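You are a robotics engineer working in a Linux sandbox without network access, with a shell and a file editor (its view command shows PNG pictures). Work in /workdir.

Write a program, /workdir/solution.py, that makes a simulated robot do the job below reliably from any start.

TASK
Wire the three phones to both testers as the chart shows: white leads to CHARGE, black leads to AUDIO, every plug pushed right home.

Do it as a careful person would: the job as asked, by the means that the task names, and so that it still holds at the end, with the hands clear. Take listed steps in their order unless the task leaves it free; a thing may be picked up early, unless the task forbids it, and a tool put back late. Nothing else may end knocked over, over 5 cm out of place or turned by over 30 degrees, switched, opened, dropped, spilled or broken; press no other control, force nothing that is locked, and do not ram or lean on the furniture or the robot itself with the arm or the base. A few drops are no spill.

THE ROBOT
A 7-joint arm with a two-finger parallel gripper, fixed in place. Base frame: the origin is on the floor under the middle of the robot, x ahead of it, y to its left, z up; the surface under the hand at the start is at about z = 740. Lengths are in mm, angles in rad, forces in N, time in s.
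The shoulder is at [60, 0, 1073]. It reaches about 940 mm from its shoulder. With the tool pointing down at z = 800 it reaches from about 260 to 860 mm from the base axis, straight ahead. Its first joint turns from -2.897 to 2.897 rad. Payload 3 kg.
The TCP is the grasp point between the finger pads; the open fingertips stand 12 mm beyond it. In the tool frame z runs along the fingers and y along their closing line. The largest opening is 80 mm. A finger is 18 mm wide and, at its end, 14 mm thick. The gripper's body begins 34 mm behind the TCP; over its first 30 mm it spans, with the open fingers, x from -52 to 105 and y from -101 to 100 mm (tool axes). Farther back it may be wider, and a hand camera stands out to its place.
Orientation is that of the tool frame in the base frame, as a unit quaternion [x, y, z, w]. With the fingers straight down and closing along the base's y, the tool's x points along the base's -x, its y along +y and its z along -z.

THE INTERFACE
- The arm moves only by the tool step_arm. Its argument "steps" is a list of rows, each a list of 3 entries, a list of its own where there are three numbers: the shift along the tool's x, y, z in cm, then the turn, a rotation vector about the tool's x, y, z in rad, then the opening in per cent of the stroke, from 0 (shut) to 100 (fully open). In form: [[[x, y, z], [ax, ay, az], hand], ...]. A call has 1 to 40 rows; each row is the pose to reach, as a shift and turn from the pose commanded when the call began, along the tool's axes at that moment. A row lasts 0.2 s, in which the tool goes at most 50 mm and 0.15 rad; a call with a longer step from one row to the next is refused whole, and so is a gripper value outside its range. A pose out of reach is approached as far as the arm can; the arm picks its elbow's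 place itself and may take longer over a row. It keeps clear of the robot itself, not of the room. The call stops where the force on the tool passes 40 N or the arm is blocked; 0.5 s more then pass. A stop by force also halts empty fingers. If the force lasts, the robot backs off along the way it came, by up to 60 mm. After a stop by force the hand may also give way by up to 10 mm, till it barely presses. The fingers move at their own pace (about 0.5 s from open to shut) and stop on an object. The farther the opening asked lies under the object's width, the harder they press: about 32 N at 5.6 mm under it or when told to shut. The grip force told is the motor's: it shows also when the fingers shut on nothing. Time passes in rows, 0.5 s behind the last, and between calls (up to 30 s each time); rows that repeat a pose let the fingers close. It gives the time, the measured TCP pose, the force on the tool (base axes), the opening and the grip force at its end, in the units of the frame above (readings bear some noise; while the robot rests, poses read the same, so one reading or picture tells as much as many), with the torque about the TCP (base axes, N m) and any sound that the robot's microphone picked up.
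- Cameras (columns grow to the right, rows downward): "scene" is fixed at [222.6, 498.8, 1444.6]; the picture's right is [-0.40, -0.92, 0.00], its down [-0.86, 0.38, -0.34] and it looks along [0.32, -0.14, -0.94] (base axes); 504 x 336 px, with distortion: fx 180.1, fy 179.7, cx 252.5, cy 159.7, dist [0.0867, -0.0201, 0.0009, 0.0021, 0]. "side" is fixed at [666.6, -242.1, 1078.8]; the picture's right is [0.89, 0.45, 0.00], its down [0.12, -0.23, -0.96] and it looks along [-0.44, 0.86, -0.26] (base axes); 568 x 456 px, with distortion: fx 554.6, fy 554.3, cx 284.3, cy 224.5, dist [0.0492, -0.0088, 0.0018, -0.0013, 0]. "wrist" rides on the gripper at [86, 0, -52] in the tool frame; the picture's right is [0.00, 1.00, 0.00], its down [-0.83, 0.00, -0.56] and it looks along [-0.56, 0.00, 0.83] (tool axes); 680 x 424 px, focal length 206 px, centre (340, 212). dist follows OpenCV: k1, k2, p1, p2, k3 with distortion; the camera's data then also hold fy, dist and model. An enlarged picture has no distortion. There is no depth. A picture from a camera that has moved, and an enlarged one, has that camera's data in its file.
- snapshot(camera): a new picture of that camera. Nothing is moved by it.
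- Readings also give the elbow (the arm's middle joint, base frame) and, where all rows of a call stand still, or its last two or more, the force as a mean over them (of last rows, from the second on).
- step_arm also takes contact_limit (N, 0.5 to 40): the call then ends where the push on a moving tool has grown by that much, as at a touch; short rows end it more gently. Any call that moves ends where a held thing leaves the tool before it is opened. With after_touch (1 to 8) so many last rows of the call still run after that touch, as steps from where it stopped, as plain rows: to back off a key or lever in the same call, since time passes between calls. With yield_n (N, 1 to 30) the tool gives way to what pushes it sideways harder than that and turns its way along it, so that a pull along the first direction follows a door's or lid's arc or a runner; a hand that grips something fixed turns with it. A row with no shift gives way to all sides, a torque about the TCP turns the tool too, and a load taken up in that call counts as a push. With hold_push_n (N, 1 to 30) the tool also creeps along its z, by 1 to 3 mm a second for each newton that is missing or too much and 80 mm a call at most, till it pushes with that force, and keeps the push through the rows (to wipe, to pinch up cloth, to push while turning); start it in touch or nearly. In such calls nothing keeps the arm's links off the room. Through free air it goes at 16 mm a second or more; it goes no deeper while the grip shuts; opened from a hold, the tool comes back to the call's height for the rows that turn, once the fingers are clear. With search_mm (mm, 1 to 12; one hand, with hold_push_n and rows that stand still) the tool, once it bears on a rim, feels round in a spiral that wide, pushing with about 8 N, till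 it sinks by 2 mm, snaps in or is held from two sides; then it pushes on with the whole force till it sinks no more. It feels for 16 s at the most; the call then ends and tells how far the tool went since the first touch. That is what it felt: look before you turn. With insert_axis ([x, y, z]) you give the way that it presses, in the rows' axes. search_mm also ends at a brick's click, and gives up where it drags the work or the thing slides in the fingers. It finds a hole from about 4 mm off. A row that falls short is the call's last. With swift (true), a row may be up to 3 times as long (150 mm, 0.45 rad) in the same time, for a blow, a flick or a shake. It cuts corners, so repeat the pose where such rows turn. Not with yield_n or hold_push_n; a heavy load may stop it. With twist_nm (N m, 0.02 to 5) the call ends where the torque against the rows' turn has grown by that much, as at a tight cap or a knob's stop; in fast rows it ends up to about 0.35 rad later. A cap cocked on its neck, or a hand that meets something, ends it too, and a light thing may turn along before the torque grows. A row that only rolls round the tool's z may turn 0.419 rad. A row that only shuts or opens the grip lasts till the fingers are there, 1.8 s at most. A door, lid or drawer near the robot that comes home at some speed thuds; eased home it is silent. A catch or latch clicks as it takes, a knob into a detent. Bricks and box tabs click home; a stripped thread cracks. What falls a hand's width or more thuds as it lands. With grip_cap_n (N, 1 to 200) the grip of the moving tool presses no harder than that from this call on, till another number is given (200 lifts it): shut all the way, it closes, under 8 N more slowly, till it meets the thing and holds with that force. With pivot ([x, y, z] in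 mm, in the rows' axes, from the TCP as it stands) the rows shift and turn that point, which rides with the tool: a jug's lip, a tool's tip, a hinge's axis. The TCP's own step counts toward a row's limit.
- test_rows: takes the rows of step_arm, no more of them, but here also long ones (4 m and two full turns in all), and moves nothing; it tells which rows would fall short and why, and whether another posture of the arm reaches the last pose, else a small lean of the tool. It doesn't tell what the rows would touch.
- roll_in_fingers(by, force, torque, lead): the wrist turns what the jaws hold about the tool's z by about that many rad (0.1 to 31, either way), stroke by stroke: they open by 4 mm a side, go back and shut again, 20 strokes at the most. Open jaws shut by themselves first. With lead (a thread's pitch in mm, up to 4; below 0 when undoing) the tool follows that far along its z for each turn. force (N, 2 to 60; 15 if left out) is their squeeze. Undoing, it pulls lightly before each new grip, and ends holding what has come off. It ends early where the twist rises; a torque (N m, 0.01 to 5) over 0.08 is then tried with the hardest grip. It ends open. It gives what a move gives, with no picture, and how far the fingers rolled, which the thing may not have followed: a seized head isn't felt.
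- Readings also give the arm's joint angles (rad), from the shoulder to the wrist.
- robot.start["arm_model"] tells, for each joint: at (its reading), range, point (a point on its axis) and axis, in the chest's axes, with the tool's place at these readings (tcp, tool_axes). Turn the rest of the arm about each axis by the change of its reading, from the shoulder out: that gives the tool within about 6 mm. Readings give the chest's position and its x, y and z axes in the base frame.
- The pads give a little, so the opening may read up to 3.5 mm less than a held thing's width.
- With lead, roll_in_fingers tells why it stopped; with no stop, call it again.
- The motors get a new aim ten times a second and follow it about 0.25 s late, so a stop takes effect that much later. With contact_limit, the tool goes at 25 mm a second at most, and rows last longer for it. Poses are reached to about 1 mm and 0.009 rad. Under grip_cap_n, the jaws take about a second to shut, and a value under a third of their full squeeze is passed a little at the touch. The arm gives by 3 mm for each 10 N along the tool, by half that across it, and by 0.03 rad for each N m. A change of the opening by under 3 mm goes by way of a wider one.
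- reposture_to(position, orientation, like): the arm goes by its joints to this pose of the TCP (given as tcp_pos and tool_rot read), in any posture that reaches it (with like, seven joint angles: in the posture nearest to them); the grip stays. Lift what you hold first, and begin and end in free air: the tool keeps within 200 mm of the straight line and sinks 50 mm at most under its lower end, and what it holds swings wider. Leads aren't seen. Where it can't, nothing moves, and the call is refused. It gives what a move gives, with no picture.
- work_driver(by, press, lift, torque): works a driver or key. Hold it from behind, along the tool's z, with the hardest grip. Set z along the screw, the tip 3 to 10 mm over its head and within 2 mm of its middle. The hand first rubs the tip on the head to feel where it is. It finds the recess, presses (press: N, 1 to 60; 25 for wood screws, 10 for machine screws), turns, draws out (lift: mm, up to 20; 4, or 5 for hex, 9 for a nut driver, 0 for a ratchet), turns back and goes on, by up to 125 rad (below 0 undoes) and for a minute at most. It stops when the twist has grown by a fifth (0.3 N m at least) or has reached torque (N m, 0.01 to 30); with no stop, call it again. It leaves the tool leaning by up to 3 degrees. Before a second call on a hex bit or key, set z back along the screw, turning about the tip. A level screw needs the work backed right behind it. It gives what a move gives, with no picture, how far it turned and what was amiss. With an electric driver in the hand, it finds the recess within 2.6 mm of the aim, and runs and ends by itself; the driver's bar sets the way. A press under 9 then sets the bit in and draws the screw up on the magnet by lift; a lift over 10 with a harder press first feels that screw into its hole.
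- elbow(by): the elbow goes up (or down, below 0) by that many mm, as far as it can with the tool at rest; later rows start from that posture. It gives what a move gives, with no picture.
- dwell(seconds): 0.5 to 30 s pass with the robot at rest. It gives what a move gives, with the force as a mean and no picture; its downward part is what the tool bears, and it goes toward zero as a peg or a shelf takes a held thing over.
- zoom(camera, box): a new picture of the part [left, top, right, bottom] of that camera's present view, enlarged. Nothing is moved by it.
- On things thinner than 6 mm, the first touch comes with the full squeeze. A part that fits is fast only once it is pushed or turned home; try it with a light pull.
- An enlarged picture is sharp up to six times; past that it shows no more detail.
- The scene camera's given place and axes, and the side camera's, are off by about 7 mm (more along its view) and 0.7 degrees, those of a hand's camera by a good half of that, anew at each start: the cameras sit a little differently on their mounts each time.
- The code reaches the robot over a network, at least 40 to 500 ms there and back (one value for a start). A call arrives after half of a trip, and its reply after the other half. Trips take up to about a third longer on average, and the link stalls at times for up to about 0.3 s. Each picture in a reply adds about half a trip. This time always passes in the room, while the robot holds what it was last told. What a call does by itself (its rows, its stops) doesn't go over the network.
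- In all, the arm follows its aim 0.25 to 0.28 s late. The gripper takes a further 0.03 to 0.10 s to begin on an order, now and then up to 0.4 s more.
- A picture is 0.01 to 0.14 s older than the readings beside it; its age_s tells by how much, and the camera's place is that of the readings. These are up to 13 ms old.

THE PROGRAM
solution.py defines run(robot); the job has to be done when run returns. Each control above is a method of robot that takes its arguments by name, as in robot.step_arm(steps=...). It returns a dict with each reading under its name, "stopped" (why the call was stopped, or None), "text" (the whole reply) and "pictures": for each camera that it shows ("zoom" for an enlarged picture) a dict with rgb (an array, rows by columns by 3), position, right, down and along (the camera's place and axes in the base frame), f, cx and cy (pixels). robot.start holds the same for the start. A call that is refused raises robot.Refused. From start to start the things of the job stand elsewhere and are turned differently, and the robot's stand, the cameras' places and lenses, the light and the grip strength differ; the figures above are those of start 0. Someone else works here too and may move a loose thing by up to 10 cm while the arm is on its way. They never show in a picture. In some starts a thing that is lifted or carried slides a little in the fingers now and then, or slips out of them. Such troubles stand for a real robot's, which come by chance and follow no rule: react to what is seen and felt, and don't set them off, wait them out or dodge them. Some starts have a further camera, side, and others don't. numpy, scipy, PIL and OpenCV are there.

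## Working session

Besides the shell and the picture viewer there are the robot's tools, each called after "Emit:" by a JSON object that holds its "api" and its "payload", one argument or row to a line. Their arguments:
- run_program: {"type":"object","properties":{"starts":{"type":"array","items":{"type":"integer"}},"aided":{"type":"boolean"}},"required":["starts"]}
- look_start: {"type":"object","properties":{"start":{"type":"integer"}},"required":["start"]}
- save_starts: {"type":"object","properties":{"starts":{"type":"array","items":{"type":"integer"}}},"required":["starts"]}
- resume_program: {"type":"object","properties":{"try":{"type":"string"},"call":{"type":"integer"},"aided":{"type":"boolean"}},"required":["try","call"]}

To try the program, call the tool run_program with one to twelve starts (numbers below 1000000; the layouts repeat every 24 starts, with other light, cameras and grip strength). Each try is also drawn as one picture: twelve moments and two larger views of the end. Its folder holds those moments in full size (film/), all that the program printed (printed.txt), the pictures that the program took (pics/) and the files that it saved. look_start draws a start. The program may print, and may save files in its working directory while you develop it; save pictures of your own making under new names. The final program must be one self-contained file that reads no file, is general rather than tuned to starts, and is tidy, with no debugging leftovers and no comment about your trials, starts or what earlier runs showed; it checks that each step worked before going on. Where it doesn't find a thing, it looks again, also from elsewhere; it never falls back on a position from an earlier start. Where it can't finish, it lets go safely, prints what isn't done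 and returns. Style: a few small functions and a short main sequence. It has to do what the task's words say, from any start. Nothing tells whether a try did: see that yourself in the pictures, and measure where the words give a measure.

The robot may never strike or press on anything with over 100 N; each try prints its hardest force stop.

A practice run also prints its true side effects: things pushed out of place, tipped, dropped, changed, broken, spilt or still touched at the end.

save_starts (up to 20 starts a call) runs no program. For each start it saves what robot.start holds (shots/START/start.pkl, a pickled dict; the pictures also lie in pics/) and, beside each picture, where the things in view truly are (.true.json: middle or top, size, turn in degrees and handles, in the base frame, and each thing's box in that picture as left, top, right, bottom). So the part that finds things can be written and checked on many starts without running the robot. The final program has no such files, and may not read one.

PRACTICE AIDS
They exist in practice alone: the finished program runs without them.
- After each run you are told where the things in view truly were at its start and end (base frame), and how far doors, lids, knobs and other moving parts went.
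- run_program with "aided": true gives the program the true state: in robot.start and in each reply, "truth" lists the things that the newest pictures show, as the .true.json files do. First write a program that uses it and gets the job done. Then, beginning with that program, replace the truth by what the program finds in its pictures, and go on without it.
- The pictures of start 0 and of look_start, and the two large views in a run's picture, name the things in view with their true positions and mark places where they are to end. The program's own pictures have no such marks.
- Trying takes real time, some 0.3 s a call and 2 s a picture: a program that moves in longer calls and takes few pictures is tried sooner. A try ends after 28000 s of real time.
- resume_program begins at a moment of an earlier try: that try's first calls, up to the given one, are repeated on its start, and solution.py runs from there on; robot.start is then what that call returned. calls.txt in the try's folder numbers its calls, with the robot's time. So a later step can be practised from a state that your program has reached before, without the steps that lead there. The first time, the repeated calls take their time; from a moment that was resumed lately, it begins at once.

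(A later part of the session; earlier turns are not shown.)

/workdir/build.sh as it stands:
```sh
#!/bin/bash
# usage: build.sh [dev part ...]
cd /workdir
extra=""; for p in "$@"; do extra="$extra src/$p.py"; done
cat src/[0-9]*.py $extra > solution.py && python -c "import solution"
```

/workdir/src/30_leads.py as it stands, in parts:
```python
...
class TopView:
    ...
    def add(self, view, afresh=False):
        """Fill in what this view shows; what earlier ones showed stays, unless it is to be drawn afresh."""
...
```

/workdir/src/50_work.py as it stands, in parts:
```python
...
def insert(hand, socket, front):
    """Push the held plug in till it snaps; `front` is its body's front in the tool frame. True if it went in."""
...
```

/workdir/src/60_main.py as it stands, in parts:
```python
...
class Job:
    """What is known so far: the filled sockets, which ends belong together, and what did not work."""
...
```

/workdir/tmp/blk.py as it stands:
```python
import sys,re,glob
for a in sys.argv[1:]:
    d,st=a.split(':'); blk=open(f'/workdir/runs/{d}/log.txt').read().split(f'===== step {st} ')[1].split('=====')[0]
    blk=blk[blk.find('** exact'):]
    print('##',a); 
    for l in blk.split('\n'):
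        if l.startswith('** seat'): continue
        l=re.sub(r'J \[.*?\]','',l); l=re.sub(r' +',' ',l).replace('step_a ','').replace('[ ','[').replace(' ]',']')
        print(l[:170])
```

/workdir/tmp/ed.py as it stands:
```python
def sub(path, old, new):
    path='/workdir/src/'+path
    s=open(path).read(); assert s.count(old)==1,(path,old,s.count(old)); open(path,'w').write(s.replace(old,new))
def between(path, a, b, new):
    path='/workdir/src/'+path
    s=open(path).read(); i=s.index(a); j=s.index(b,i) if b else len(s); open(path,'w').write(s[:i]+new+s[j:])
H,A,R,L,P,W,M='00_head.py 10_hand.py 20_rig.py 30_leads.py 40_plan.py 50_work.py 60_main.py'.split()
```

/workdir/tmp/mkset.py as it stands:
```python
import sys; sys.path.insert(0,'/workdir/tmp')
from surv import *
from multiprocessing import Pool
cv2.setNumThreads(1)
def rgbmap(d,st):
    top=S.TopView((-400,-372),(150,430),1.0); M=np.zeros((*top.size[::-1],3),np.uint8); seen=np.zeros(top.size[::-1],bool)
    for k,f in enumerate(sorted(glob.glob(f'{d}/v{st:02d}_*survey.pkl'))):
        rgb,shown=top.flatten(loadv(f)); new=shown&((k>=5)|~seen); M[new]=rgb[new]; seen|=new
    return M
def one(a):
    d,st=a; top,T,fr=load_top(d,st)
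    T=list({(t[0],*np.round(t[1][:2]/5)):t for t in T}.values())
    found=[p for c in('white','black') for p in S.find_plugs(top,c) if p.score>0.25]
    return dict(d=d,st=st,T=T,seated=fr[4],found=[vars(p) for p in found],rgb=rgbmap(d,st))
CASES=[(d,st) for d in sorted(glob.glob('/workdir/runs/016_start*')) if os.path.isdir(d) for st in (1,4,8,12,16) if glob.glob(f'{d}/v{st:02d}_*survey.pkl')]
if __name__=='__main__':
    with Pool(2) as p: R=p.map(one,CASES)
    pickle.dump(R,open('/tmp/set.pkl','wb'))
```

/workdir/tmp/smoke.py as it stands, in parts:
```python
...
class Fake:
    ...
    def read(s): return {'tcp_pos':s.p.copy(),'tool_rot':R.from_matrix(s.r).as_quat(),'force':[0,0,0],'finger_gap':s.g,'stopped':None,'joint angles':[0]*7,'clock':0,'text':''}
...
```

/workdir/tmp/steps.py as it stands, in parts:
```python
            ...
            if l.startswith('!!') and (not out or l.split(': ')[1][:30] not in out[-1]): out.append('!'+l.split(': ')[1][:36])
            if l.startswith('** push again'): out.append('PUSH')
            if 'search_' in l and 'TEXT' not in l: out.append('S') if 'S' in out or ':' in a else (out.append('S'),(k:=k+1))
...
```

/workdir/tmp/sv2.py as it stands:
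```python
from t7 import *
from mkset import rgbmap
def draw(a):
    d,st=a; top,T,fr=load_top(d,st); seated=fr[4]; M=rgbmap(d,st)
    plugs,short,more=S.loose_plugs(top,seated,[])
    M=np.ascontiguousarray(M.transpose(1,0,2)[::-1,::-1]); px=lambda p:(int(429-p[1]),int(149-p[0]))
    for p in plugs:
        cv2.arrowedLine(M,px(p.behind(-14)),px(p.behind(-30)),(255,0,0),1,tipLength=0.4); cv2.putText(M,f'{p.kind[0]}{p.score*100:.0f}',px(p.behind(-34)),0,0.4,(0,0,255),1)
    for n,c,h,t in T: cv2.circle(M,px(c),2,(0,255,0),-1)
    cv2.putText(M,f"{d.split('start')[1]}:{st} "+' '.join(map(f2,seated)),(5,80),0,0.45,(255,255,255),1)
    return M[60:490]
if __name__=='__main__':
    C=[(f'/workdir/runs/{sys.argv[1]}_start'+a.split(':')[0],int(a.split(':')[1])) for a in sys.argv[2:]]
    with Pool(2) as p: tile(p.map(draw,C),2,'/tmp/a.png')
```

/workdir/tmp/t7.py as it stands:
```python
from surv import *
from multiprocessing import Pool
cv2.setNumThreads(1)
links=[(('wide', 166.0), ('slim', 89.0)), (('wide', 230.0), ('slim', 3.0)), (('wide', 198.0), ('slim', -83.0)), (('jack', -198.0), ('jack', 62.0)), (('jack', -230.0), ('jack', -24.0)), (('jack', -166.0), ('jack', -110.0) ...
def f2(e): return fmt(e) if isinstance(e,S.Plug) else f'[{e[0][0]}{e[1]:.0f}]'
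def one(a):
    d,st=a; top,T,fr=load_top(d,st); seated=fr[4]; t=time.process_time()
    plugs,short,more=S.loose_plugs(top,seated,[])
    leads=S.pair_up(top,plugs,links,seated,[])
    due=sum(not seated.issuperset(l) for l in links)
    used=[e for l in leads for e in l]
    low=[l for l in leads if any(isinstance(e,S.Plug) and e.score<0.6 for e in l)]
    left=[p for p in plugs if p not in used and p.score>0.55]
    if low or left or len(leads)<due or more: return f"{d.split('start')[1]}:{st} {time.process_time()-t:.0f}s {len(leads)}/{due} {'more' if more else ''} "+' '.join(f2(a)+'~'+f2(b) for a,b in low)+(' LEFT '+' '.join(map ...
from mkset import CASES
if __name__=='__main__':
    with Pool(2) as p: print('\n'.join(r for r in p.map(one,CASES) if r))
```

```bash
cd /workdir/tmp; python steps.py '020_start45:1-9' | cut -c1-220; python blk.py 020_start45:1 | cut -c1-170 | head -50; python sv2.py 020 45:1 45:2 45:3 45:4
```

```text
##### 020_start45 4 steps ["PRINT Not done: these sockets are still empty: [('wide', 166.0), ('slim', 89.0), ('slim', 3.0), ('jack', 62.0), ('jack', -198.0), ('jack', -230.0)]"]
1 EXTRA [w230]None [w230]None [w230]None [w198]None [w198]None [w198]None [w166]None [w166]None [w166]None [s89]None [s89]None [s89]None [s3]None [s3]None [s3]None [s-83]None [s-83]None [s-83]None [j-24]None [j-24]None [
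2 s(-50,194,11|100)>[s-83] x100 S 
3 w(-60,233,47|98)>[w198] x100 sk-0.30  
4 w(-44,66,0|97)>[w230] x99 S 
## 020_start45:1
** exact 0.8s j(-51,-0,68|97) [-51.2 -0.4] z 5.0 p 0 TRUE black front [-51.1 -0.5] z4.0 h68 tilt90
** hold 0.4s SQUARE [-57. -14. 14.] h42 lean 0.1 skew -0.45 w17.6 entry [0. 0.] clutter 0
69 t1097 n8 pos [-56.2 -12.6 64.5] h42 F [-0.8 0. -0.6] gap 0.0 
70 t1100 n8 contact=8 pos [-56. -13.4 23.8] h42 F [-0.1 0.2 0.2] gap 0.0 
71 t1101 n3 pos [-56. -13.4 23.9] h42 F [0.3 0. 0.] gap 25.0 
72 t1102 n3 pos [-56.9 -14.3 23.8] h42 F [0.2 -0.3 0.3] gap 25.0 
73 t1104 n6 contact=3 pos [-56.8 -14.5 15.3] h42 F [0. 0.6 -0.2] gap 25.0 
74 t1105 n1 pos [-56.7 -14.5 15.4] h42 F [0.3 -0.3 0.3] gap 25.0 
75 t1107 n5 pos [-56.7 -14.5 15.4] h42 F [-0. -0. -0.] gap 6.9 
** gripped gap 6.9 above 1.2 TRUE black front [-45.4 -4.] z5.0 h42 tilt90
77 t1108 n2 pos [-58. -15.7 25.1] h42 F [0. 0.1 -0.3] gap 6.9 
78 t1113 n12 contact=8 pos [-59.4 -24.5 64.8] h0 F [-0.2 0.1 -0.5] gap 6.6 
79 t1114 n5 pos [-43. -25.6 46.3] h0 F [-0.1 -0. 0.1] gap 6.6 
80 t1115 n3 pos [-35.5 -25.6 47.2] h0 F [0.2 0.3 -0.] gap 6.6 
81 t1117 n3 pos [-34.9 -24.2 46.4] h-0 F [-0.1 0.2 -0.] gap 6.6 
** ready: [j-24] front at [-20. -0.2 -0.1] TRUE black front [-18.6 -24.2] z36.0 h-0 tilt90
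83 t1119 n14 contact=5 pos [-21.3 -24.1 45.4] h-0 F [-0.1 0. -0.9] gap 6.6 touch 
84 t1122 n11 contact=15.9 pos [-15.5 -24. 45.4] h-0 F [-1.7 0.3 -0.9] gap 6.6 touch 
 TEXT heard: snap | stops so far: 2, the hardest at 47 N | stopped in row 10: the force on the tool changed by as much as was asked; the commanded pose now lies on the ro
85 t1123 n1 pos [-15.6 -24. 45.9] h-0 F [0. 0. -1.2] gap 6.6 
** pushed True True [-0.8 0. -0.7]
86 t1124 n3 pos [-15.3 -24. 46.1] h-0 F [0.2 0.1 -0.2] gap 10.8 
87 t1126 n3 pos [-19.5 -23.5 61.9] h-0 F [0.2 -0.2 0.3] gap 10.8 
88 t1127 n1 pos [-19.4 -23.5 61.9] h-0 F [-0.4 -0.2 -0.2] gap 34.7 
89 t1129 n4 contact=6 pos [-19.8 -23.2 99.] h-0 F [-0.4 0.5 -0.5] gap 34.7 
```

View /tmp/a.png

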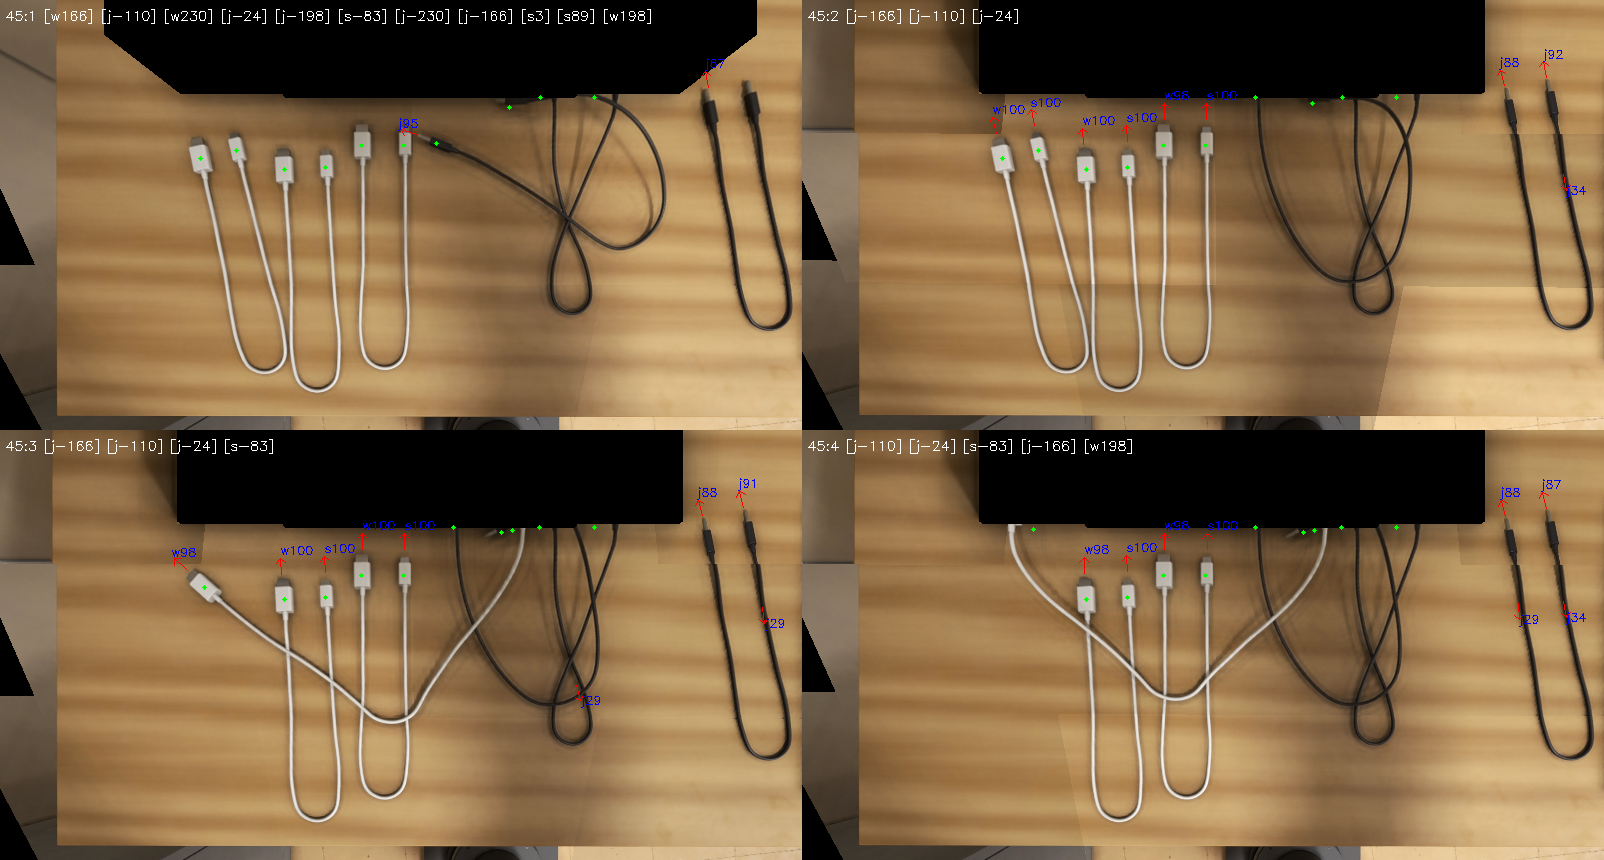

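```bash
cd /workdir && cat > src/dev_force.py <<'E'
_look_over=Job.look_over; _forced=set()
def _lo(self):
    n=len(self.seated)
    if n in (9,11) and n not in _forced: _forced.add(n); self.stalled=4
    return _look_over(self)
Job.look_over=_lo
E
python - <<'E'
import sys; sys.path.insert(0,'/workdir/tmp')
from ed import *
p='/workdir/tmp/steps.py'; s=open(p).read()
s=s.replace("            if l.startswith('** push again')","            if l.startswith('** draw out'): out.append('DRAW'+l[11:])\n            if l.startswith('** push again')")
open(p,'w').write(s)
E
./build.sh dev_common dev_log dev_force && python tmp/smoke.py 1 2 2>&1 | tail -3 | cut -c1-200; cd tmp; python t11.py 2>&1 | tail -1; sed -i "s/^   'wide':\(.*\)}$/   'wide':\1,'soft':lambda r,b:ramp(r\/np.sqrt(b\/r),0.6,0.36)*ramp(b\/r,0.98,1.2)}/" t11.py; python t11.py soft | cut -c1-900
```

```text
these sockets are still empty: [('wide', 230.0), ('wide', 198.0), ('wide', 166.0), ('slim', 89.0), ('slim', 3.0), ('slim', -83.0), ('jack', 62.0), ('jack', -24.0), ('jack', -110.0), ('jack', -166.0), 
soft 138 err mean [-0.01  0.27  0.43  0.93] sd [0.5  0.52 1.48 1.11] score pct [0.41 0.46 0.59 0.75 0.87 0.94] max pct [0.56 0.68 0.76 0.83]
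  low true 18.28:16|41/61 18.28:22|43/67 18.28:13|45/68 18.30:9|46/79 16.3:7|53/56 17.12:8|58/77 18.42:11|58/70 18.42:10|59/76 16.3:13|63/69
  unmatched<.75 16.6:14|16/33 16.6:9|17/29 17.12:16|19/39 16.6:11|21/23 18.28:26|23/26 18.27:11|25/35 18.38:11*|27/31 16.6:15|27/44 18.28:15|29/29 16.6:16|29/35 16.6:12|30/45 16.3:11*|32/39 16.6:10|33/34 18.27:12|34/43 16.6:13|35/56 16.3:12|36/39 18.28:25|38/41 18.28:17|43/49 18.28:14|44/53 18.28:20|46/57 16.5:20|49/97 18.28:19|50/56 18.28:23|50/62 18.33:11|52/55 16.3:14|53/60 18.28:18|54/59 17.8:14|54/61 16.3:10|58/60 18.30:6|61/68 18.38:10|65/73 18.27:3|68/80 16.7:17|71/79 16.10:14|73/77 16.9:4|74/83
```

Emit:
{"api": "run_program", "payload": {
  "starts": [45,46,55,43,28,38,31,62,25,29,32,36],
  "aided": true
}}

```text
start 45: the program ran to its end; ended at 839 s after 527 calls; force stops 0; side effects: none; picture: runs/021_start45/film.png
truly, at the start (base frame, mm): white usb lead middle [72.0, 630.0, 742.0]; wide white plug middle [120.0, 747.0, 744.0], turned -32.0 degrees; slim white plug middle [156.0, 725.0, 743.0], turned -32.0 degrees; white usb lead middle [108.0, 571.0, 742.0]; wide white plug middle [176.0, 678.0, 744.0], turned -42.0 degrees; slim white plug middle [207.0, 650.0, 743.0], turned -42.0 degrees; white usb lead middle [175.0, 537.0, 742.0]; wide white plug middle [249.0, 640.0, 744.0], turned -45.0 degrees; slim white plug middle [278.0, 611.0, 743.0], turned -45.0 degrees; black audio lead middle [239.0, 474.0, 744.0]; black plug middle [298.0, 587.0, 744.0], turned -37.0 degrees; black plug middle [332.0, 562.0, 744.0], turned -37.0 degrees; black audio lead middle [192.0, 429.0, 742.0]; black plug middle [289.0, 517.0, 744.0], turned -57.0 degrees; black plug middle [312.0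, 481.0, 744.0], turned -57.0 degrees; black audio lead middle [464.0, 302.0, 742.0]
truly, at the end (base frame, mm): white usb lead middle [208.0, 603.0, 756.0]; wide white plug middle [187.0, 765.0, 775.0], turned -46.0 degrees; slim white plug middle [387.0, 566.0, 775.0], turned -45.0 degrees; white usb lead middle [154.0, 629.0, 755.0]; wide white plug middle [210.0, 742.0, 775.0], turned -46.0 degrees; slim white plug middle [265.0, 689.0, 775.0], turned -45.0 degrees; white usb lead middle [175.0, 625.0, 754.0]; wide white plug middle [165.0, 787.0, 775.0], turned -44.0 degrees; slim white plug middle [326.0, 627.0, 775.0], turned -45.0 degrees; black audio lead middle [348.0, 443.0, 754.0]; black plug middle [448.0, 510.0, 775.0], turned -45.0 degrees; black plug middle [408.0, 549.0, 775.0], turned -45.0 degrees; black audio lead middle [337.0, 456.0, 755.0]; black plug middle [348.0, 610.0, 775.0], turned -44.0 degrees; black plug middle [493.0, 465.0, 775.0], turned -45.0 degrees; black audio lead middle [319.0, 517.0, 763.0]
14 steps: All twelve plugs are home.

start 46: the program ran to its end; ended at 2505 s after 1315 calls; force stops 3, the hardest at 50 N; side effects: none; picture: runs/021_start46/film.png
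truly, at the start (base frame, mm): white usb lead middle [746.0, -158.0, 742.0]; white usb lead middle [565.0, -96.0, 742.0]; wide white plug middle [645.0, -195.0, 744.0], turned -151.0 degrees; slim white plug middle [609.0, -216.0, 743.0], turned -151.0 degrees; white usb lead middle [486.0, -195.0, 742.0]; wide white plug middle [584.0, -276.0, 744.0], turned -139.0 degrees; slim white plug middle [552.0, -304.0, 743.0], turned -139.0 degrees; black audio lead middle [395.0, -278.0, 742.0]; black plug middle [509.0, -343.0, 744.0], turned -127.0 degrees; black plug middle [487.0, -366.0, 744.0], turned -130.0 degrees; black audio lead middle [372.0, -304.0, 753.0]; black plug middle [455.0, -407.0, 744.0], turned -136.0 degrees; black plug middle [426.0, -414.0, 744.0], turned -137.0 degrees; black audio lead middle [331.0, -475.0, 742.0]; black plug middle [412.0, -577.0, 744.0], turned -150.0 degrees; black plug middle [376.0, -597.0, 744.0], turned -150.0 degrees
truly, at the end (base frame, mm): white usb lead middle [570.0, -247.0, 754.0]; wide white plug middle [729.0, -223.0, 775.0], turned -135.0 degrees; slim white plug middle [531.0, -422.0, 774.0], turned -136.0 degrees; white usb lead middle [571.0, -276.0, 764.0]; wide white plug middle [706.0, -246.0, 775.0], turned -131.0 degrees; slim white plug middle [651.0, -301.0, 775.0], turned -131.0 degrees; white usb lead middle [584.0, -244.0, 753.0]; wide white plug middle [752.0, -200.0, 775.0], turned -135.0 degrees; slim white plug middle [591.0, -362.0, 775.0], turned -135.0 degrees; black audio lead middle [494.0, -387.0, 768.0]; black plug middle [629.0, -302.0, 745.0], turned 160.0 degrees; black plug middle [429.0, -528.0, 775.0], turned 155.0 degrees; black audio lead middle [410.0, -370.0, 754.0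]; black plug middle [514.0, -444.0, 775.0], turned -135.0 degrees; black plug middle [474.0, -483.0, 775.0], turned -135.0 degrees; black audio lead middle [467.0, -358.0, 763.0]
34 steps: Not done: these sockets are still empty: [('jack', -24.0)]

start 55: the program ran to its end; ended at 1033 s after 603 calls; force stops 1, the hardest at 42 N; side effects: none; picture: runs/021_start55/film.png
truly, at the start (base frame, mm): white usb lead middle [126.0, 535.0, 742.0]; wide white plug middle [207.0, 632.0, 744.0], turned -48.0 degrees; slim white plug middle [235.0, 601.0, 743.0], turned -48.0 degrees; white usb lead middle [154.0, 459.0, 742.0]; wide white plug middle [264.0, 523.0, 744.0], turned -71.0 degrees; slim white plug middle [278.0, 483.0, 743.0], turned -71.0 degrees; white usb lead middle [270.0, 382.0, 742.0]; wide white plug middle [364.0, 467.0, 744.0], turned -58.0 degrees; slim white plug middle [387.0, 432.0, 743.0], turned -58.0 degrees; black audio lead middle [380.0, 232.0, 743.0]; black plug middle [398.0, 360.0, 744.0], turned -22.0 degrees; black plug middle [436.0, 349.0, 744.0], turned -21.0 degrees; black audio lead middle [409.0, 229.0, 744.0]; black plug middle [493.0, 327.0, 744.0], turned -46.0 degrees; black plug middle [521.0, 296.0, 744.0], turned -49.0 degrees; black audio lead middle [605.0, 158.0, 742.0]
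truly, at the end (base frame, mm): white usb lead middle [273.0, 452.0, 757.0]; wide white plug middle [271.0, 611.0, 775.0], turned -45.0 degrees; slim white plug middle [431.0, 451.0, 775.0], turned -45.0 degrees; white usb lead middle [325.0, 414.0, 759.0]; wide white plug middle [294.0, 587.0, 775.0], turned -44.0 degrees; slim white plug middle [493.0, 389.0, 775.0], turned -45.0 degrees; white usb lead middle [254.0, 456.0, 754.0]; wide white plug middle [317.0, 565.0, 775.0], turned -45.0 degrees; slim white plug middle [371.0, 511.0, 775.0], turned -45.0 degrees; black audio lead middle [435.0, 336.0, 773.0]; black plug middle [452.0, 434.0, 775.0], turned -46.0 degrees; black plug middle [599.0, 288.0, 775.0], turned -45.0 degrees; black audio lead middle [442.0, 336.0, 759.0]; black plug middle [393.0, 494.0, 775.0], turned 31.0 degrees; black plug middle [576.0, 310.0, 775.0], turned -45.0 degrees; black audio lead middle [423.0, 322.0, 758.0]
15 steps: All twelve plugs are home.

start 43: the program ran to its end; ended at 1863 s after 1149 calls; force stops 0; side effects: none; picture: runs/021_start43/film.png
truly, at the start (base frame, mm): white usb lead middle [126.0, 503.0, 742.0]; wide white plug middle [159.0, 626.0, 744.0], turned -25.0 degrees; slim white plug middle [197.0, 609.0, 743.0], turned -25.0 degrees; white usb lead middle [192.0, 451.0, 743.0]; wide white plug middle [230.0, 567.0, 744.0], turned -33.0 degrees; slim white plug middle [267.0, 556.0, 743.0], turned -30.0 degrees; white usb lead middle [217.0, 399.0, 743.0]; wide white plug middle [312.0, 484.0, 744.0], turned -56.0 degrees; slim white plug middle [334.0, 449.0, 743.0], turned -58.0 degrees; black audio lead middle [287.0, 271.0, 743.0]; black plug middle [356.0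, 387.0, 744.0], turned -33.0 degrees; black plug middle [368.0, 363.0, 744.0], turned -36.0 degrees; black audio lead middle [331.0, 258.0, 743.0]; black plug middle [432.0, 337.0, 744.0], turned -55.0 degrees; black plug middle [453.0, 307.0, 744.0], turned -64.0 degrees; black audio lead middle [425.0, 172.0, 742.0]
truly, at the end (base frame, mm): white usb lead middle [241.0, 481.0, 756.0]; wide white plug middle [281.0, 600.0, 775.0], turned -44.0 degrees; slim white plug middle [336.0, 547.0, 775.0], turned -45.0 degrees; white usb lead middle [289.0, 451.0, 756.0]; wide white plug middle [258.0, 623.0, 775.0], turned -44.0 degrees; slim white plug middle [458.0, 424.0, 775.0], turned -44.0 degrees; white usb lead middle [238.0, 488.0, 753.0]; wide white plug middle [236.0, 646.0, 775.0], turned -44.0 degrees; slim white plug middle [397.0, 486.0, 775.0], turned -45.0 degrees; black audio lead middle [419.0, 329.0, 759.0]; black plug middle [563.0, 323.0, 775.0], turned -45.0 degrees; black plug middle [418.0, 469.0, 775.0], turned -45.0 degrees; black audio lead middle [403.0, 307.0, 755.0]; black plug middle [479.0, 408.0, 775.0], turned -44.0 degrees; black plug middle [518.0, 368.0, 775.0], turned -45.0 degrees; black audio lead middle [376.0, 359.0, 754.0]
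24 steps: All twelve plugs are home.

start 28: the program ran to its end; ended at 971 s after 593 calls; force stops 0; side effects: none; picture: runs/021_start28/film.png
truly, at the start (base frame, mm): white usb lead middle [70.0, 681.0, 742.0]; wide white plug middle [167.0, 764.0, 744.0], turned -59.0 degrees; slim white plug middle [189.0, 728.0, 743.0], turned -59.0 degrees; white usb lead middle [160.0, 572.0, 742.0]; wide white plug middle [264.0, 646.0, 744.0], turned -64.0 degrees; slim white plug middle [282.0, 608.0, 743.0], turned -64.0 degrees; white usb lead middle [232.0, 439.0, 742.0]; wide white plug middle [295.0, 549.0, 744.0], turned -39.0 degrees; slim white plug middle [327.0, 522.0, 743.0], turned -39.0 degrees; black audio lead middle [284.0, 386.0, 742.0]; black plug middle [366.0, 487.0, 744.0], turned -48.0 degrees; black plug middle [394.0, 456.0, 744.0], turned -48.0 degrees; black audio lead middle [365.0, 321.0, 742.0]; black plug middle [419.0, 439.0, 744.0], turned -34.0 degrees; black plug middle [454.0, 416.0, 744.0], turned -34.0 degrees; black audio lead middle [403.0, 241.0, 742.0]
truly, at the end (base frame, mm): white usb lead middle [283.0, 530.0, 759.0]; wide white plug middle [258.0, 694.0, 775.0], turned -45.0 degrees; slim white plug middle [457.0, 496.0, 775.0], turned -45.0 degrees; white usb lead middle [223.0, 558.0, 752.0]; wide white plug middle [281.0, 671.0, 774.0], turned -45.0 degrees; slim white plug middle [335.0, 618.0, 775.0], turned -45.0 degrees; white usb lead middle [247.0, 555.0, 757.0]; wide white plug middle [236.0, 717.0, 775.0], turned -44.0 degrees; slim white plug middle [397.0, 556.0, 775.0], turned -45.0 degrees; black audio lead middle [403.0, 397.0, 755.0]; black plug middle [418.0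, 539.0, 775.0], turned -45.0 degrees; black plug middle [563.0, 394.0, 775.0], turned -45.0 degrees; black audio lead middle [396.0, 389.0, 755.0]; black plug middle [479.0, 479.0, 775.0], turned -44.0 degrees; black plug middle [518.0, 439.0, 775.0], turned -45.0 degrees; black audio lead middle [386.0, 444.0, 760.0]
15 steps: All twelve plugs are home.

start 38: the program ran to its end; ended at 997 s after 573 calls; force stops 0; side effects: none; picture: runs/021_start38/film.png
truly, at the start (base frame, mm): white usb lead middle [56.0, 513.0, 743.0]; wide white plug middle [99.0, 635.0, 744.0], turned -28.0 degrees; slim white plug middle [132.0, 611.0, 743.0], turned -31.0 degrees; white usb lead middle [83.0, 508.0, 744.0]; wide white plug middle [178.0, 591.0, 744.0], turned -54.0 degrees; slim white plug middle [200.0, 556.0, 743.0], turned -58.0 degrees; white usb lead middle [188.0, 463.0, 742.0]; wide white plug middle [286.0, 543.0, 744.0], turned -60.0 degrees; slim white plug middle [307.0, 507.0, 743.0], turned -60.0 degrees; black audio lead middle [271.0, 368.0, 744.0]; black plug middle [341.0, 476.0, 744.0], turned -42.0 degrees; black plug middle [374.0, 450.0, 744.0], turned -45.0 degrees; black audio lead middle [276.0, 342.0, 743.0]; black plug middle [392.0, 394.0, 744.0], turned -77.0 degrees; black plug middle [407.0, 357.0, 744.0], turned -70.0 degrees; black audio lead middle [512.0, 307.0, 742.0]
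truly, at the end (base frame, mm): white usb lead middle [215.0, 531.0, 759.0]; wide white plug middle [199.0, 681.0, 776.0], turned 135.0 degrees; slim white plug middle [361.0, 521.0, 775.0], turned -45.0 degrees; white usb lead middle [250.0, 487.0, 757.0]; wide white plug middle [223.0, 658.0, 775.0], turned -41.0 degrees; slim white plug middle [421.0, 461.0, 775.0], turned -45.0 degrees; white usb lead middle [190.0, 520.0, 753.0]; wide white plug middle [245.0, 636.0, 775.0], turned -45.0 degrees; slim white plug middle [300.0, 582.0, 775.0], turned -46.0 degrees; black audio lead middle [371.0, 351.0, 756.0]; black plug middle [382.0, 505.0, 775.0], turned -45.0 degrees; black plug middle [528.0, 359.0, 775.0], turned -45.0 degrees; black audio lead middle [366.0, 344.0, 755.0]; black plug middle [443.0, 444.0, 775.0], turned -45.0 degrees; black plug middle [483.0, 404.0, 775.0], turned -45.0 degrees; black audio lead middle [352.0, 407.0, 761.0]
15 steps: All twelve plugs are home.

start 31: the program ran to its end; ended at 1094 s after 626 calls; force stops 0; side effects: none; picture: runs/021_start31/film.png
truly, at the start (base frame, mm): white usb lead middle [125.0, 535.0, 742.0]; wide white plug middle [207.0, 632.0, 744.0], turned -48.0 degrees; slim white plug middle [235.0, 601.0, 743.0], turned -48.0 degrees; white usb lead middle [154.0, 459.0, 742.0]; wide white plug middle [264.0, 523.0, 744.0], turned -71.0 degrees; slim white plug middle [278.0, 483.0, 743.0], turned -71.0 degrees; white usb lead middle [270.0, 382.0, 742.0]; wide white plug middle [364.0, 467.0, 744.0], turned -58.0 degrees; slim white plug middle [387.0, 432.0, 743.0], turned -58.0 degrees; black audio lead middle [380.0, 232.0, 743.0]; black plug middle [398.0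, 360.0, 744.0], turned -22.0 degrees; black plug middle [436.0, 349.0, 744.0], turned -21.0 degrees; black audio lead middle [409.0, 229.0, 744.0]; black plug middle [493.0, 327.0, 744.0], turned -46.0 degrees; black plug middle [520.0, 296.0, 744.0], turned -49.0 degrees; black audio lead middle [605.0, 158.0, 742.0]
truly, at the end (base frame, mm): white usb lead middle [273.0, 452.0, 758.0]; wide white plug middle [271.0, 611.0, 775.0], turned -45.0 degrees; slim white plug middle [432.0, 450.0, 775.0], turned -45.0 degrees; white usb lead middle [321.0, 418.0, 760.0]; wide white plug middle [294.0, 587.0, 775.0], turned -43.0 degrees; slim white plug middle [493.0, 390.0, 775.0], turned -46.0 degrees; white usb lead middle [253.0, 456.0, 754.0]; wide white plug middle [316.0, 565.0, 775.0], turned -45.0 degrees; slim white plug middle [371.0, 512.0, 775.0], turned -46.0 degrees; black audio lead middle [436.0, 305.0, 758.0]; black plug middle [454.0, 433.0, 775.0], turned -45.0 degrees; black plug middle [599.0, 288.0, 775.0], turned -45.0 degrees; black audio lead middle [422.0, 358.0, 768.0]; black plug middle [553.0, 333.0, 775.0], turned -45.0 degrees; black plug middle [392.0, 494.0, 775.0], turned -159.0 degrees; black audio lead middle [440.0, 282.0, 754.0]
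17 steps: All twelve plugs are home.

start 62: the program ran to its end; ended at 1192 s after 647 calls; force stops 0; side effects: none; picture: runs/021_start62/film.png
truly, at the start (base frame, mm): white usb lead middle [57.0, 513.0, 743.0]; wide white plug middle [99.0, 635.0, 744.0], turned -28.0 degrees; slim white plug middle [132.0, 611.0, 743.0], turned -31.0 degrees; white usb lead middle [83.0, 508.0, 744.0]; wide white plug middle [178.0, 591.0, 744.0], turned -54.0 degrees; slim white plug middle [201.0, 556.0, 743.0], turned -58.0 degrees; white usb lead middle [188.0, 463.0, 742.0]; wide white plug middle [287.0, 543.0, 744.0], turned -60.0 degrees; slim white plug middle [308.0, 507.0, 743.0], turned -60.0 degrees; black audio lead middle [272.0, 368.0, 744.0]; black plug middle [341.0, 476.0, 744.0], turned -42.0 degrees; black plug middle [374.0, 450.0, 744.0], turned -45.0 degrees; black audio lead middle [276.0, 341.0, 743.0]; black plug middle [392.0, 394.0, 744.0], turned -77.0 degrees; black plug middle [407.0, 357.0, 744.0], turned -70.0 degrees; black audio lead middle [512.0, 307.0, 742.0]
truly, at the end (base frame, mm): white usb lead middle [216.0, 527.0, 756.0]; wide white plug middle [200.0, 681.0, 775.0], turned 135.0 degrees; slim white plug middle [361.0, 521.0, 775.0], turned -45.0 degrees; white usb lead middle [246.0, 494.0, 755.0]; wide white plug middle [223.0, 658.0, 775.0], turned -43.0 degrees; slim white plug middle [422.0, 460.0, 775.0], turned -45.0 degrees; white usb lead middle [192.0, 518.0, 752.0]; wide white plug middle [246.0, 636.0, 775.0], turned -44.0 degrees; slim white plug middle [300.0, 582.0, 775.0], turned -46.0 degrees; black audio lead middle [372.0, 356.0, 752.0]; black plug middle [383.0,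 504.0, 775.0], turned -45.0 degrees; black plug middle [528.0, 358.0, 775.0], turned -45.0 degrees; black audio lead middle [359.0, 356.0, 754.0]; black plug middle [444.0, 443.0, 775.0], turned -45.0 degrees; black plug middle [483.0, 404.0, 775.0], turned -45.0 degrees; black audio lead middle [339.0, 447.0, 765.0]
17 steps: All twelve plugs are home.

start 25: the program ran to its end; ended at 1034 s after 613 calls; force stops 0; side effects: none; picture: runs/021_start25/film.png
truly, at the start (base frame, mm): white usb lead middle [155.0, 648.0, 742.0]; wide white plug middle [246.0, 736.0, 744.0], turned -56.0 degrees; slim white plug middle [270.0, 701.0, 743.0], turned -56.0 degrees; white usb lead middle [313.0, 391.0, 742.0]; wide white plug middle [363.0, 508.0, 744.0], turned -33.0 degrees; slim white plug middle [398.0, 485.0, 743.0], turned -33.0 degrees; white usb lead middle [277.0, 521.0, 742.0]; wide white plug middle [358.0, 619.0, 744.0], turned -49.0 degrees; slim white plug middle [385.0, 587.0, 743.0], turned -49.0 degrees; black audio lead middle [330.0, 461.0, 746.0]; black plug middle [447.0, 517.0, 744.0], turned -76.0 degrees; black plug middle [457.0, 476.0, 744.0], turned -76.0 degrees; black audio lead middle [468.0, 301.0, 744.0]; black plug middle [509.0, 424.0, 744.0], turned -28.0 degrees; black plug middle [545.0, 406.0, 744.0], turned -29.0 degrees; black audio lead middle [468.0, 315.0, 743.0]
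truly, at the end (base frame, mm): white usb lead middle [309.0, 557.0, 758.0]; wide white plug middle [306.0, 717.0, 775.0], turned -45.0 degrees; slim white plug middle [467.0, 557.0, 775.0], turned -45.0 degrees; white usb lead middle [358.0, 523.0, 756.0]; wide white plug middle [329.0, 693.0, 775.0], turned -42.0 degrees; slim white plug middle [528.0, 496.0, 775.0], turned -45.0 degrees; white usb lead middle [295.0, 555.0, 754.0]; wide white plug middle [351.0, 671.0, 775.0], turned -45.0 degrees; slim white plug middle [406.0, 617.0, 775.0], turned -45.0 degrees; black audio lead middle [438.0, 435.0, 759.0]; black plug middle [428.0, 600.0, 775.0], turned -45.0 degrees; black plug middle [611.0, 417.0, 775.0], turned -45.0 degrees; black audio lead middle [486.0, 364.0, 756.0]; black plug middle [549.0, 479.0, 775.0], turned -45.0 degrees; black plug middle [589.0, 439.0, 775.0], turned -45.0 degrees; black audio lead middle [487.0, 387.0, 764.0]
15 steps: All twelve plugs are home.

start 29: the program ran to its end; ended at 1295 s after 739 calls; force stops 0; side effects: none; picture: runs/021_start29/film.png
truly, at the start (base frame, mm): white usb lead middle [84.0, 691.0, 742.0]; wide white plug middle [167.0, 787.0, 744.0], turned -50.0 degrees; slim white plug middle [194.0, 755.0, 743.0], turned -50.0 degrees; white usb lead middle [132.0, 601.0, 742.0]; wide white plug middle [238.0, 671.0, 744.0], turned -66.0 degrees; slim white plug middle [255.0, 632.0, 743.0], turned -66.0 degrees; white usb lead middle [212.0, 503.0, 742.0]; wide white plug middle [306.0, 588.0, 744.0], turned -58.0 degrees; slim white plug middle [329.0, 553.0, 743.0], turned -58.0 degrees; black audio lead middle [279.0, 459.0, 742.0]; black plug middle [372.0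, 549.0, 744.0], turned -56.0 degrees; black plug middle [396.0, 515.0, 744.0], turned -56.0 degrees; black audio lead middle [339.0, 404.0, 742.0]; black plug middle [441.0, 485.0, 744.0], turned -61.0 degrees; black plug middle [461.0, 448.0, 744.0], turned -61.0 degrees; black audio lead middle [557.0, 389.0, 742.0]
truly, at the end (base frame, mm): white usb lead middle [241.0, 626.0, 756.0]; wide white plug middle [235.0, 787.0, 776.0], turned -45.0 degrees; slim white plug middle [397.0, 627.0, 775.0], turned -45.0 degrees; white usb lead middle [231.0, 620.0, 754.0]; wide white plug middle [281.0, 742.0, 775.0], turned -45.0 degrees; slim white plug middle [335.0, 688.0, 775.0], turned -45.0 degrees; white usb lead middle [287.0, 593.0, 758.0]; wide white plug middle [259.0, 764.0, 775.0], turned -42.0 degrees; slim white plug middle [457.0, 567.0, 775.0], turned -45.0 degrees; black audio lead middle [402.0, 465.0, 756.0]; black plug middle [418.0, 610.0, 775.0], turned -45.0 degrees; black plug middle [563.0, 465.0, 775.0], turned -44.0 degrees; black audio lead middle [402.0, 450.0, 754.0]; black plug middle [478.0, 550.0, 775.0], turned -45.0 degrees; black plug middle [518.0, 510.0, 775.0], turned -45.0 degrees; black audio lead middle [378.0, 497.0, 757.0]
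19 steps: All twelve plugs are home.

start 32: the program ran to its end; ended at 1012 s after 573 calls; force stops 0; side effects: none; picture: runs/021_start32/film.png
truly, at the start (base frame, mm): white usb lead middle [487.0, -106.0, 742.0]; wide white plug middle [577.0, -195.0, 744.0], turned -145.0 degrees; slim white plug middle [543.0, -220.0, 743.0], turned -145.0 degrees; white usb lead middle [330.0, -223.0, 742.0]; wide white plug middle [431.0, -299.0, 744.0], turned -138.0 degrees; slim white plug middle [403.0, -327.0, 743.0], turned -136.0 degrees; white usb lead middle [425.0, -229.0, 742.0]; wide white plug middle [511.0, -321.0, 744.0], turned -146.0 degrees; slim white plug middle [477.0, -345.0, 743.0], turned -148.0 degrees; black audio lead middle [237.0, -368.0, 744.0]; black plug middle [367.0, -386.0, 744.0], turned -106.0 degrees; black plug middle [353.0, -424.0, 744.0], turned -113.0 degrees; black audio lead middle [189.0, -383.0, 742.0]; black plug middle [294.0, -457.0, 744.0], turned -128.0 degrees; black plug middle [269.0, -487.0, 744.0], turned -134.0 degrees; black audio lead middle [187.0, -547.0, 742.0]
truly, at the end (base frame, mm): white usb lead middle [422.0, -316.0, 757.0]; wide white plug middle [588.0, -294.0, 775.0], turned -135.0 degrees; slim white plug middle [390.0, -492.0, 775.0], turned -137.0 degrees; white usb lead middle [447.0, -283.0, 756.0]; wide white plug middle [610.0, -271.0, 775.0], turned -132.0 degrees; slim white plug middle [450.0, -432.0, 775.0], turned -135.0 degrees; white usb lead middle [455.0, -254.0, 754.0]; wide white plug middle [566.0, -316.0, 775.0], turned -135.0 degrees; slim white plug middle [512.0, -370.0, 775.0], turned -135.0 degrees; black audio lead middle [281.0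, -442.0, 754.0]; black plug middle [433.0, -454.0, 775.0], turned -135.0 degrees; black plug middle [288.0, -599.0, 775.0], turned -135.0 degrees; black audio lead middle [275.0, -438.0, 753.0]; black plug middle [373.0, -514.0, 775.0], turned -135.0 degrees; black plug middle [333.0, -554.0, 775.0], turned -135.0 degrees; black audio lead middle [341.0, -423.0, 762.0]
16 steps: All twelve plugs are home.

start 36: the program ran to its end; ended at 1660 s after 1113 calls; force stops 0; side effects: none; picture: runs/021_start36/film.png
truly, at the start (base frame, mm): white usb lead middle [301.0, 462.0, 744.0]; wide white plug middle [360.0, 574.0, 744.0], turned -39.0 degrees; slim white plug middle [393.0, 550.0, 744.0], turned -36.0 degrees; white usb lead middle [343.0, 523.0, 745.0]; wide white plug middle [409.0, 629.0, 744.0], turned -43.0 degrees; slim white plug middle [440.0, 600.0, 743.0], turned -43.0 degrees; white usb lead middle [365.0, 495.0, 743.0]; wide white plug middle [464.0, 575.0, 744.0], turned -61.0 degrees; slim white plug middle [484.0, 538.0, 743.0], turned -58.0 degrees; black audio lead middle [420.0, 385.0, 742.0]; black plug middle [507.0, 482.0, 744.0], turned -51.0 degrees; black plug middle [533.0, 449.0, 744.0], turned -51.0 degrees; black audio lead middle [486.0, 334.0, 742.0]; black plug middle [580.0, 423.0, 744.0], turned -56.0 degrees; black plug middle [604.0, 388.0, 744.0], turned -56.0 degrees; black audio lead middle [613.0, 230.0, 742.0]
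truly, at the end (base frame, mm): white usb lead middle [459.0, 542.0, 761.0]; wide white plug middle [478.0, 575.0, 753.0], turned -36.0 degrees; slim white plug middle [523.0, 496.0, 755.0], turned -172.0 degrees; white usb lead middle [371.0, 585.0, 766.0]; wide white plug middle [422.0, 671.0, 775.0], turned -45.0 degrees; slim white plug middle [477.0, 617.0, 775.0], turned 135.0 degrees; white usb lead middle [425.0, 563.0, 757.0]; wide white plug middle [377.0, 717.0, 775.0], turned -45.0 degrees; slim white plug middle [539.0, 555.0, 775.0], turned -38.0 degrees; black audio lead middle [551.0, 398.0, 757.0]; black plug middle [560.0, 539.0, 775.0], turned -44.0 degrees; black plug middle [705.0, 394.0, 775.0], turned -45.0 degrees; black audio lead middle [556.0, 366.0, 754.0]; black plug middle [620.0, 479.0, 775.0], turned -45.0 degrees; black plug middle [660.0, 439.0, 775.0], turned -45.0 degrees; black audio lead middle [539.0, 442.0, 761.0]
34 steps: Not done: these sockets are still empty: [('wide', 198.0), ('slim', -83.0)]
```

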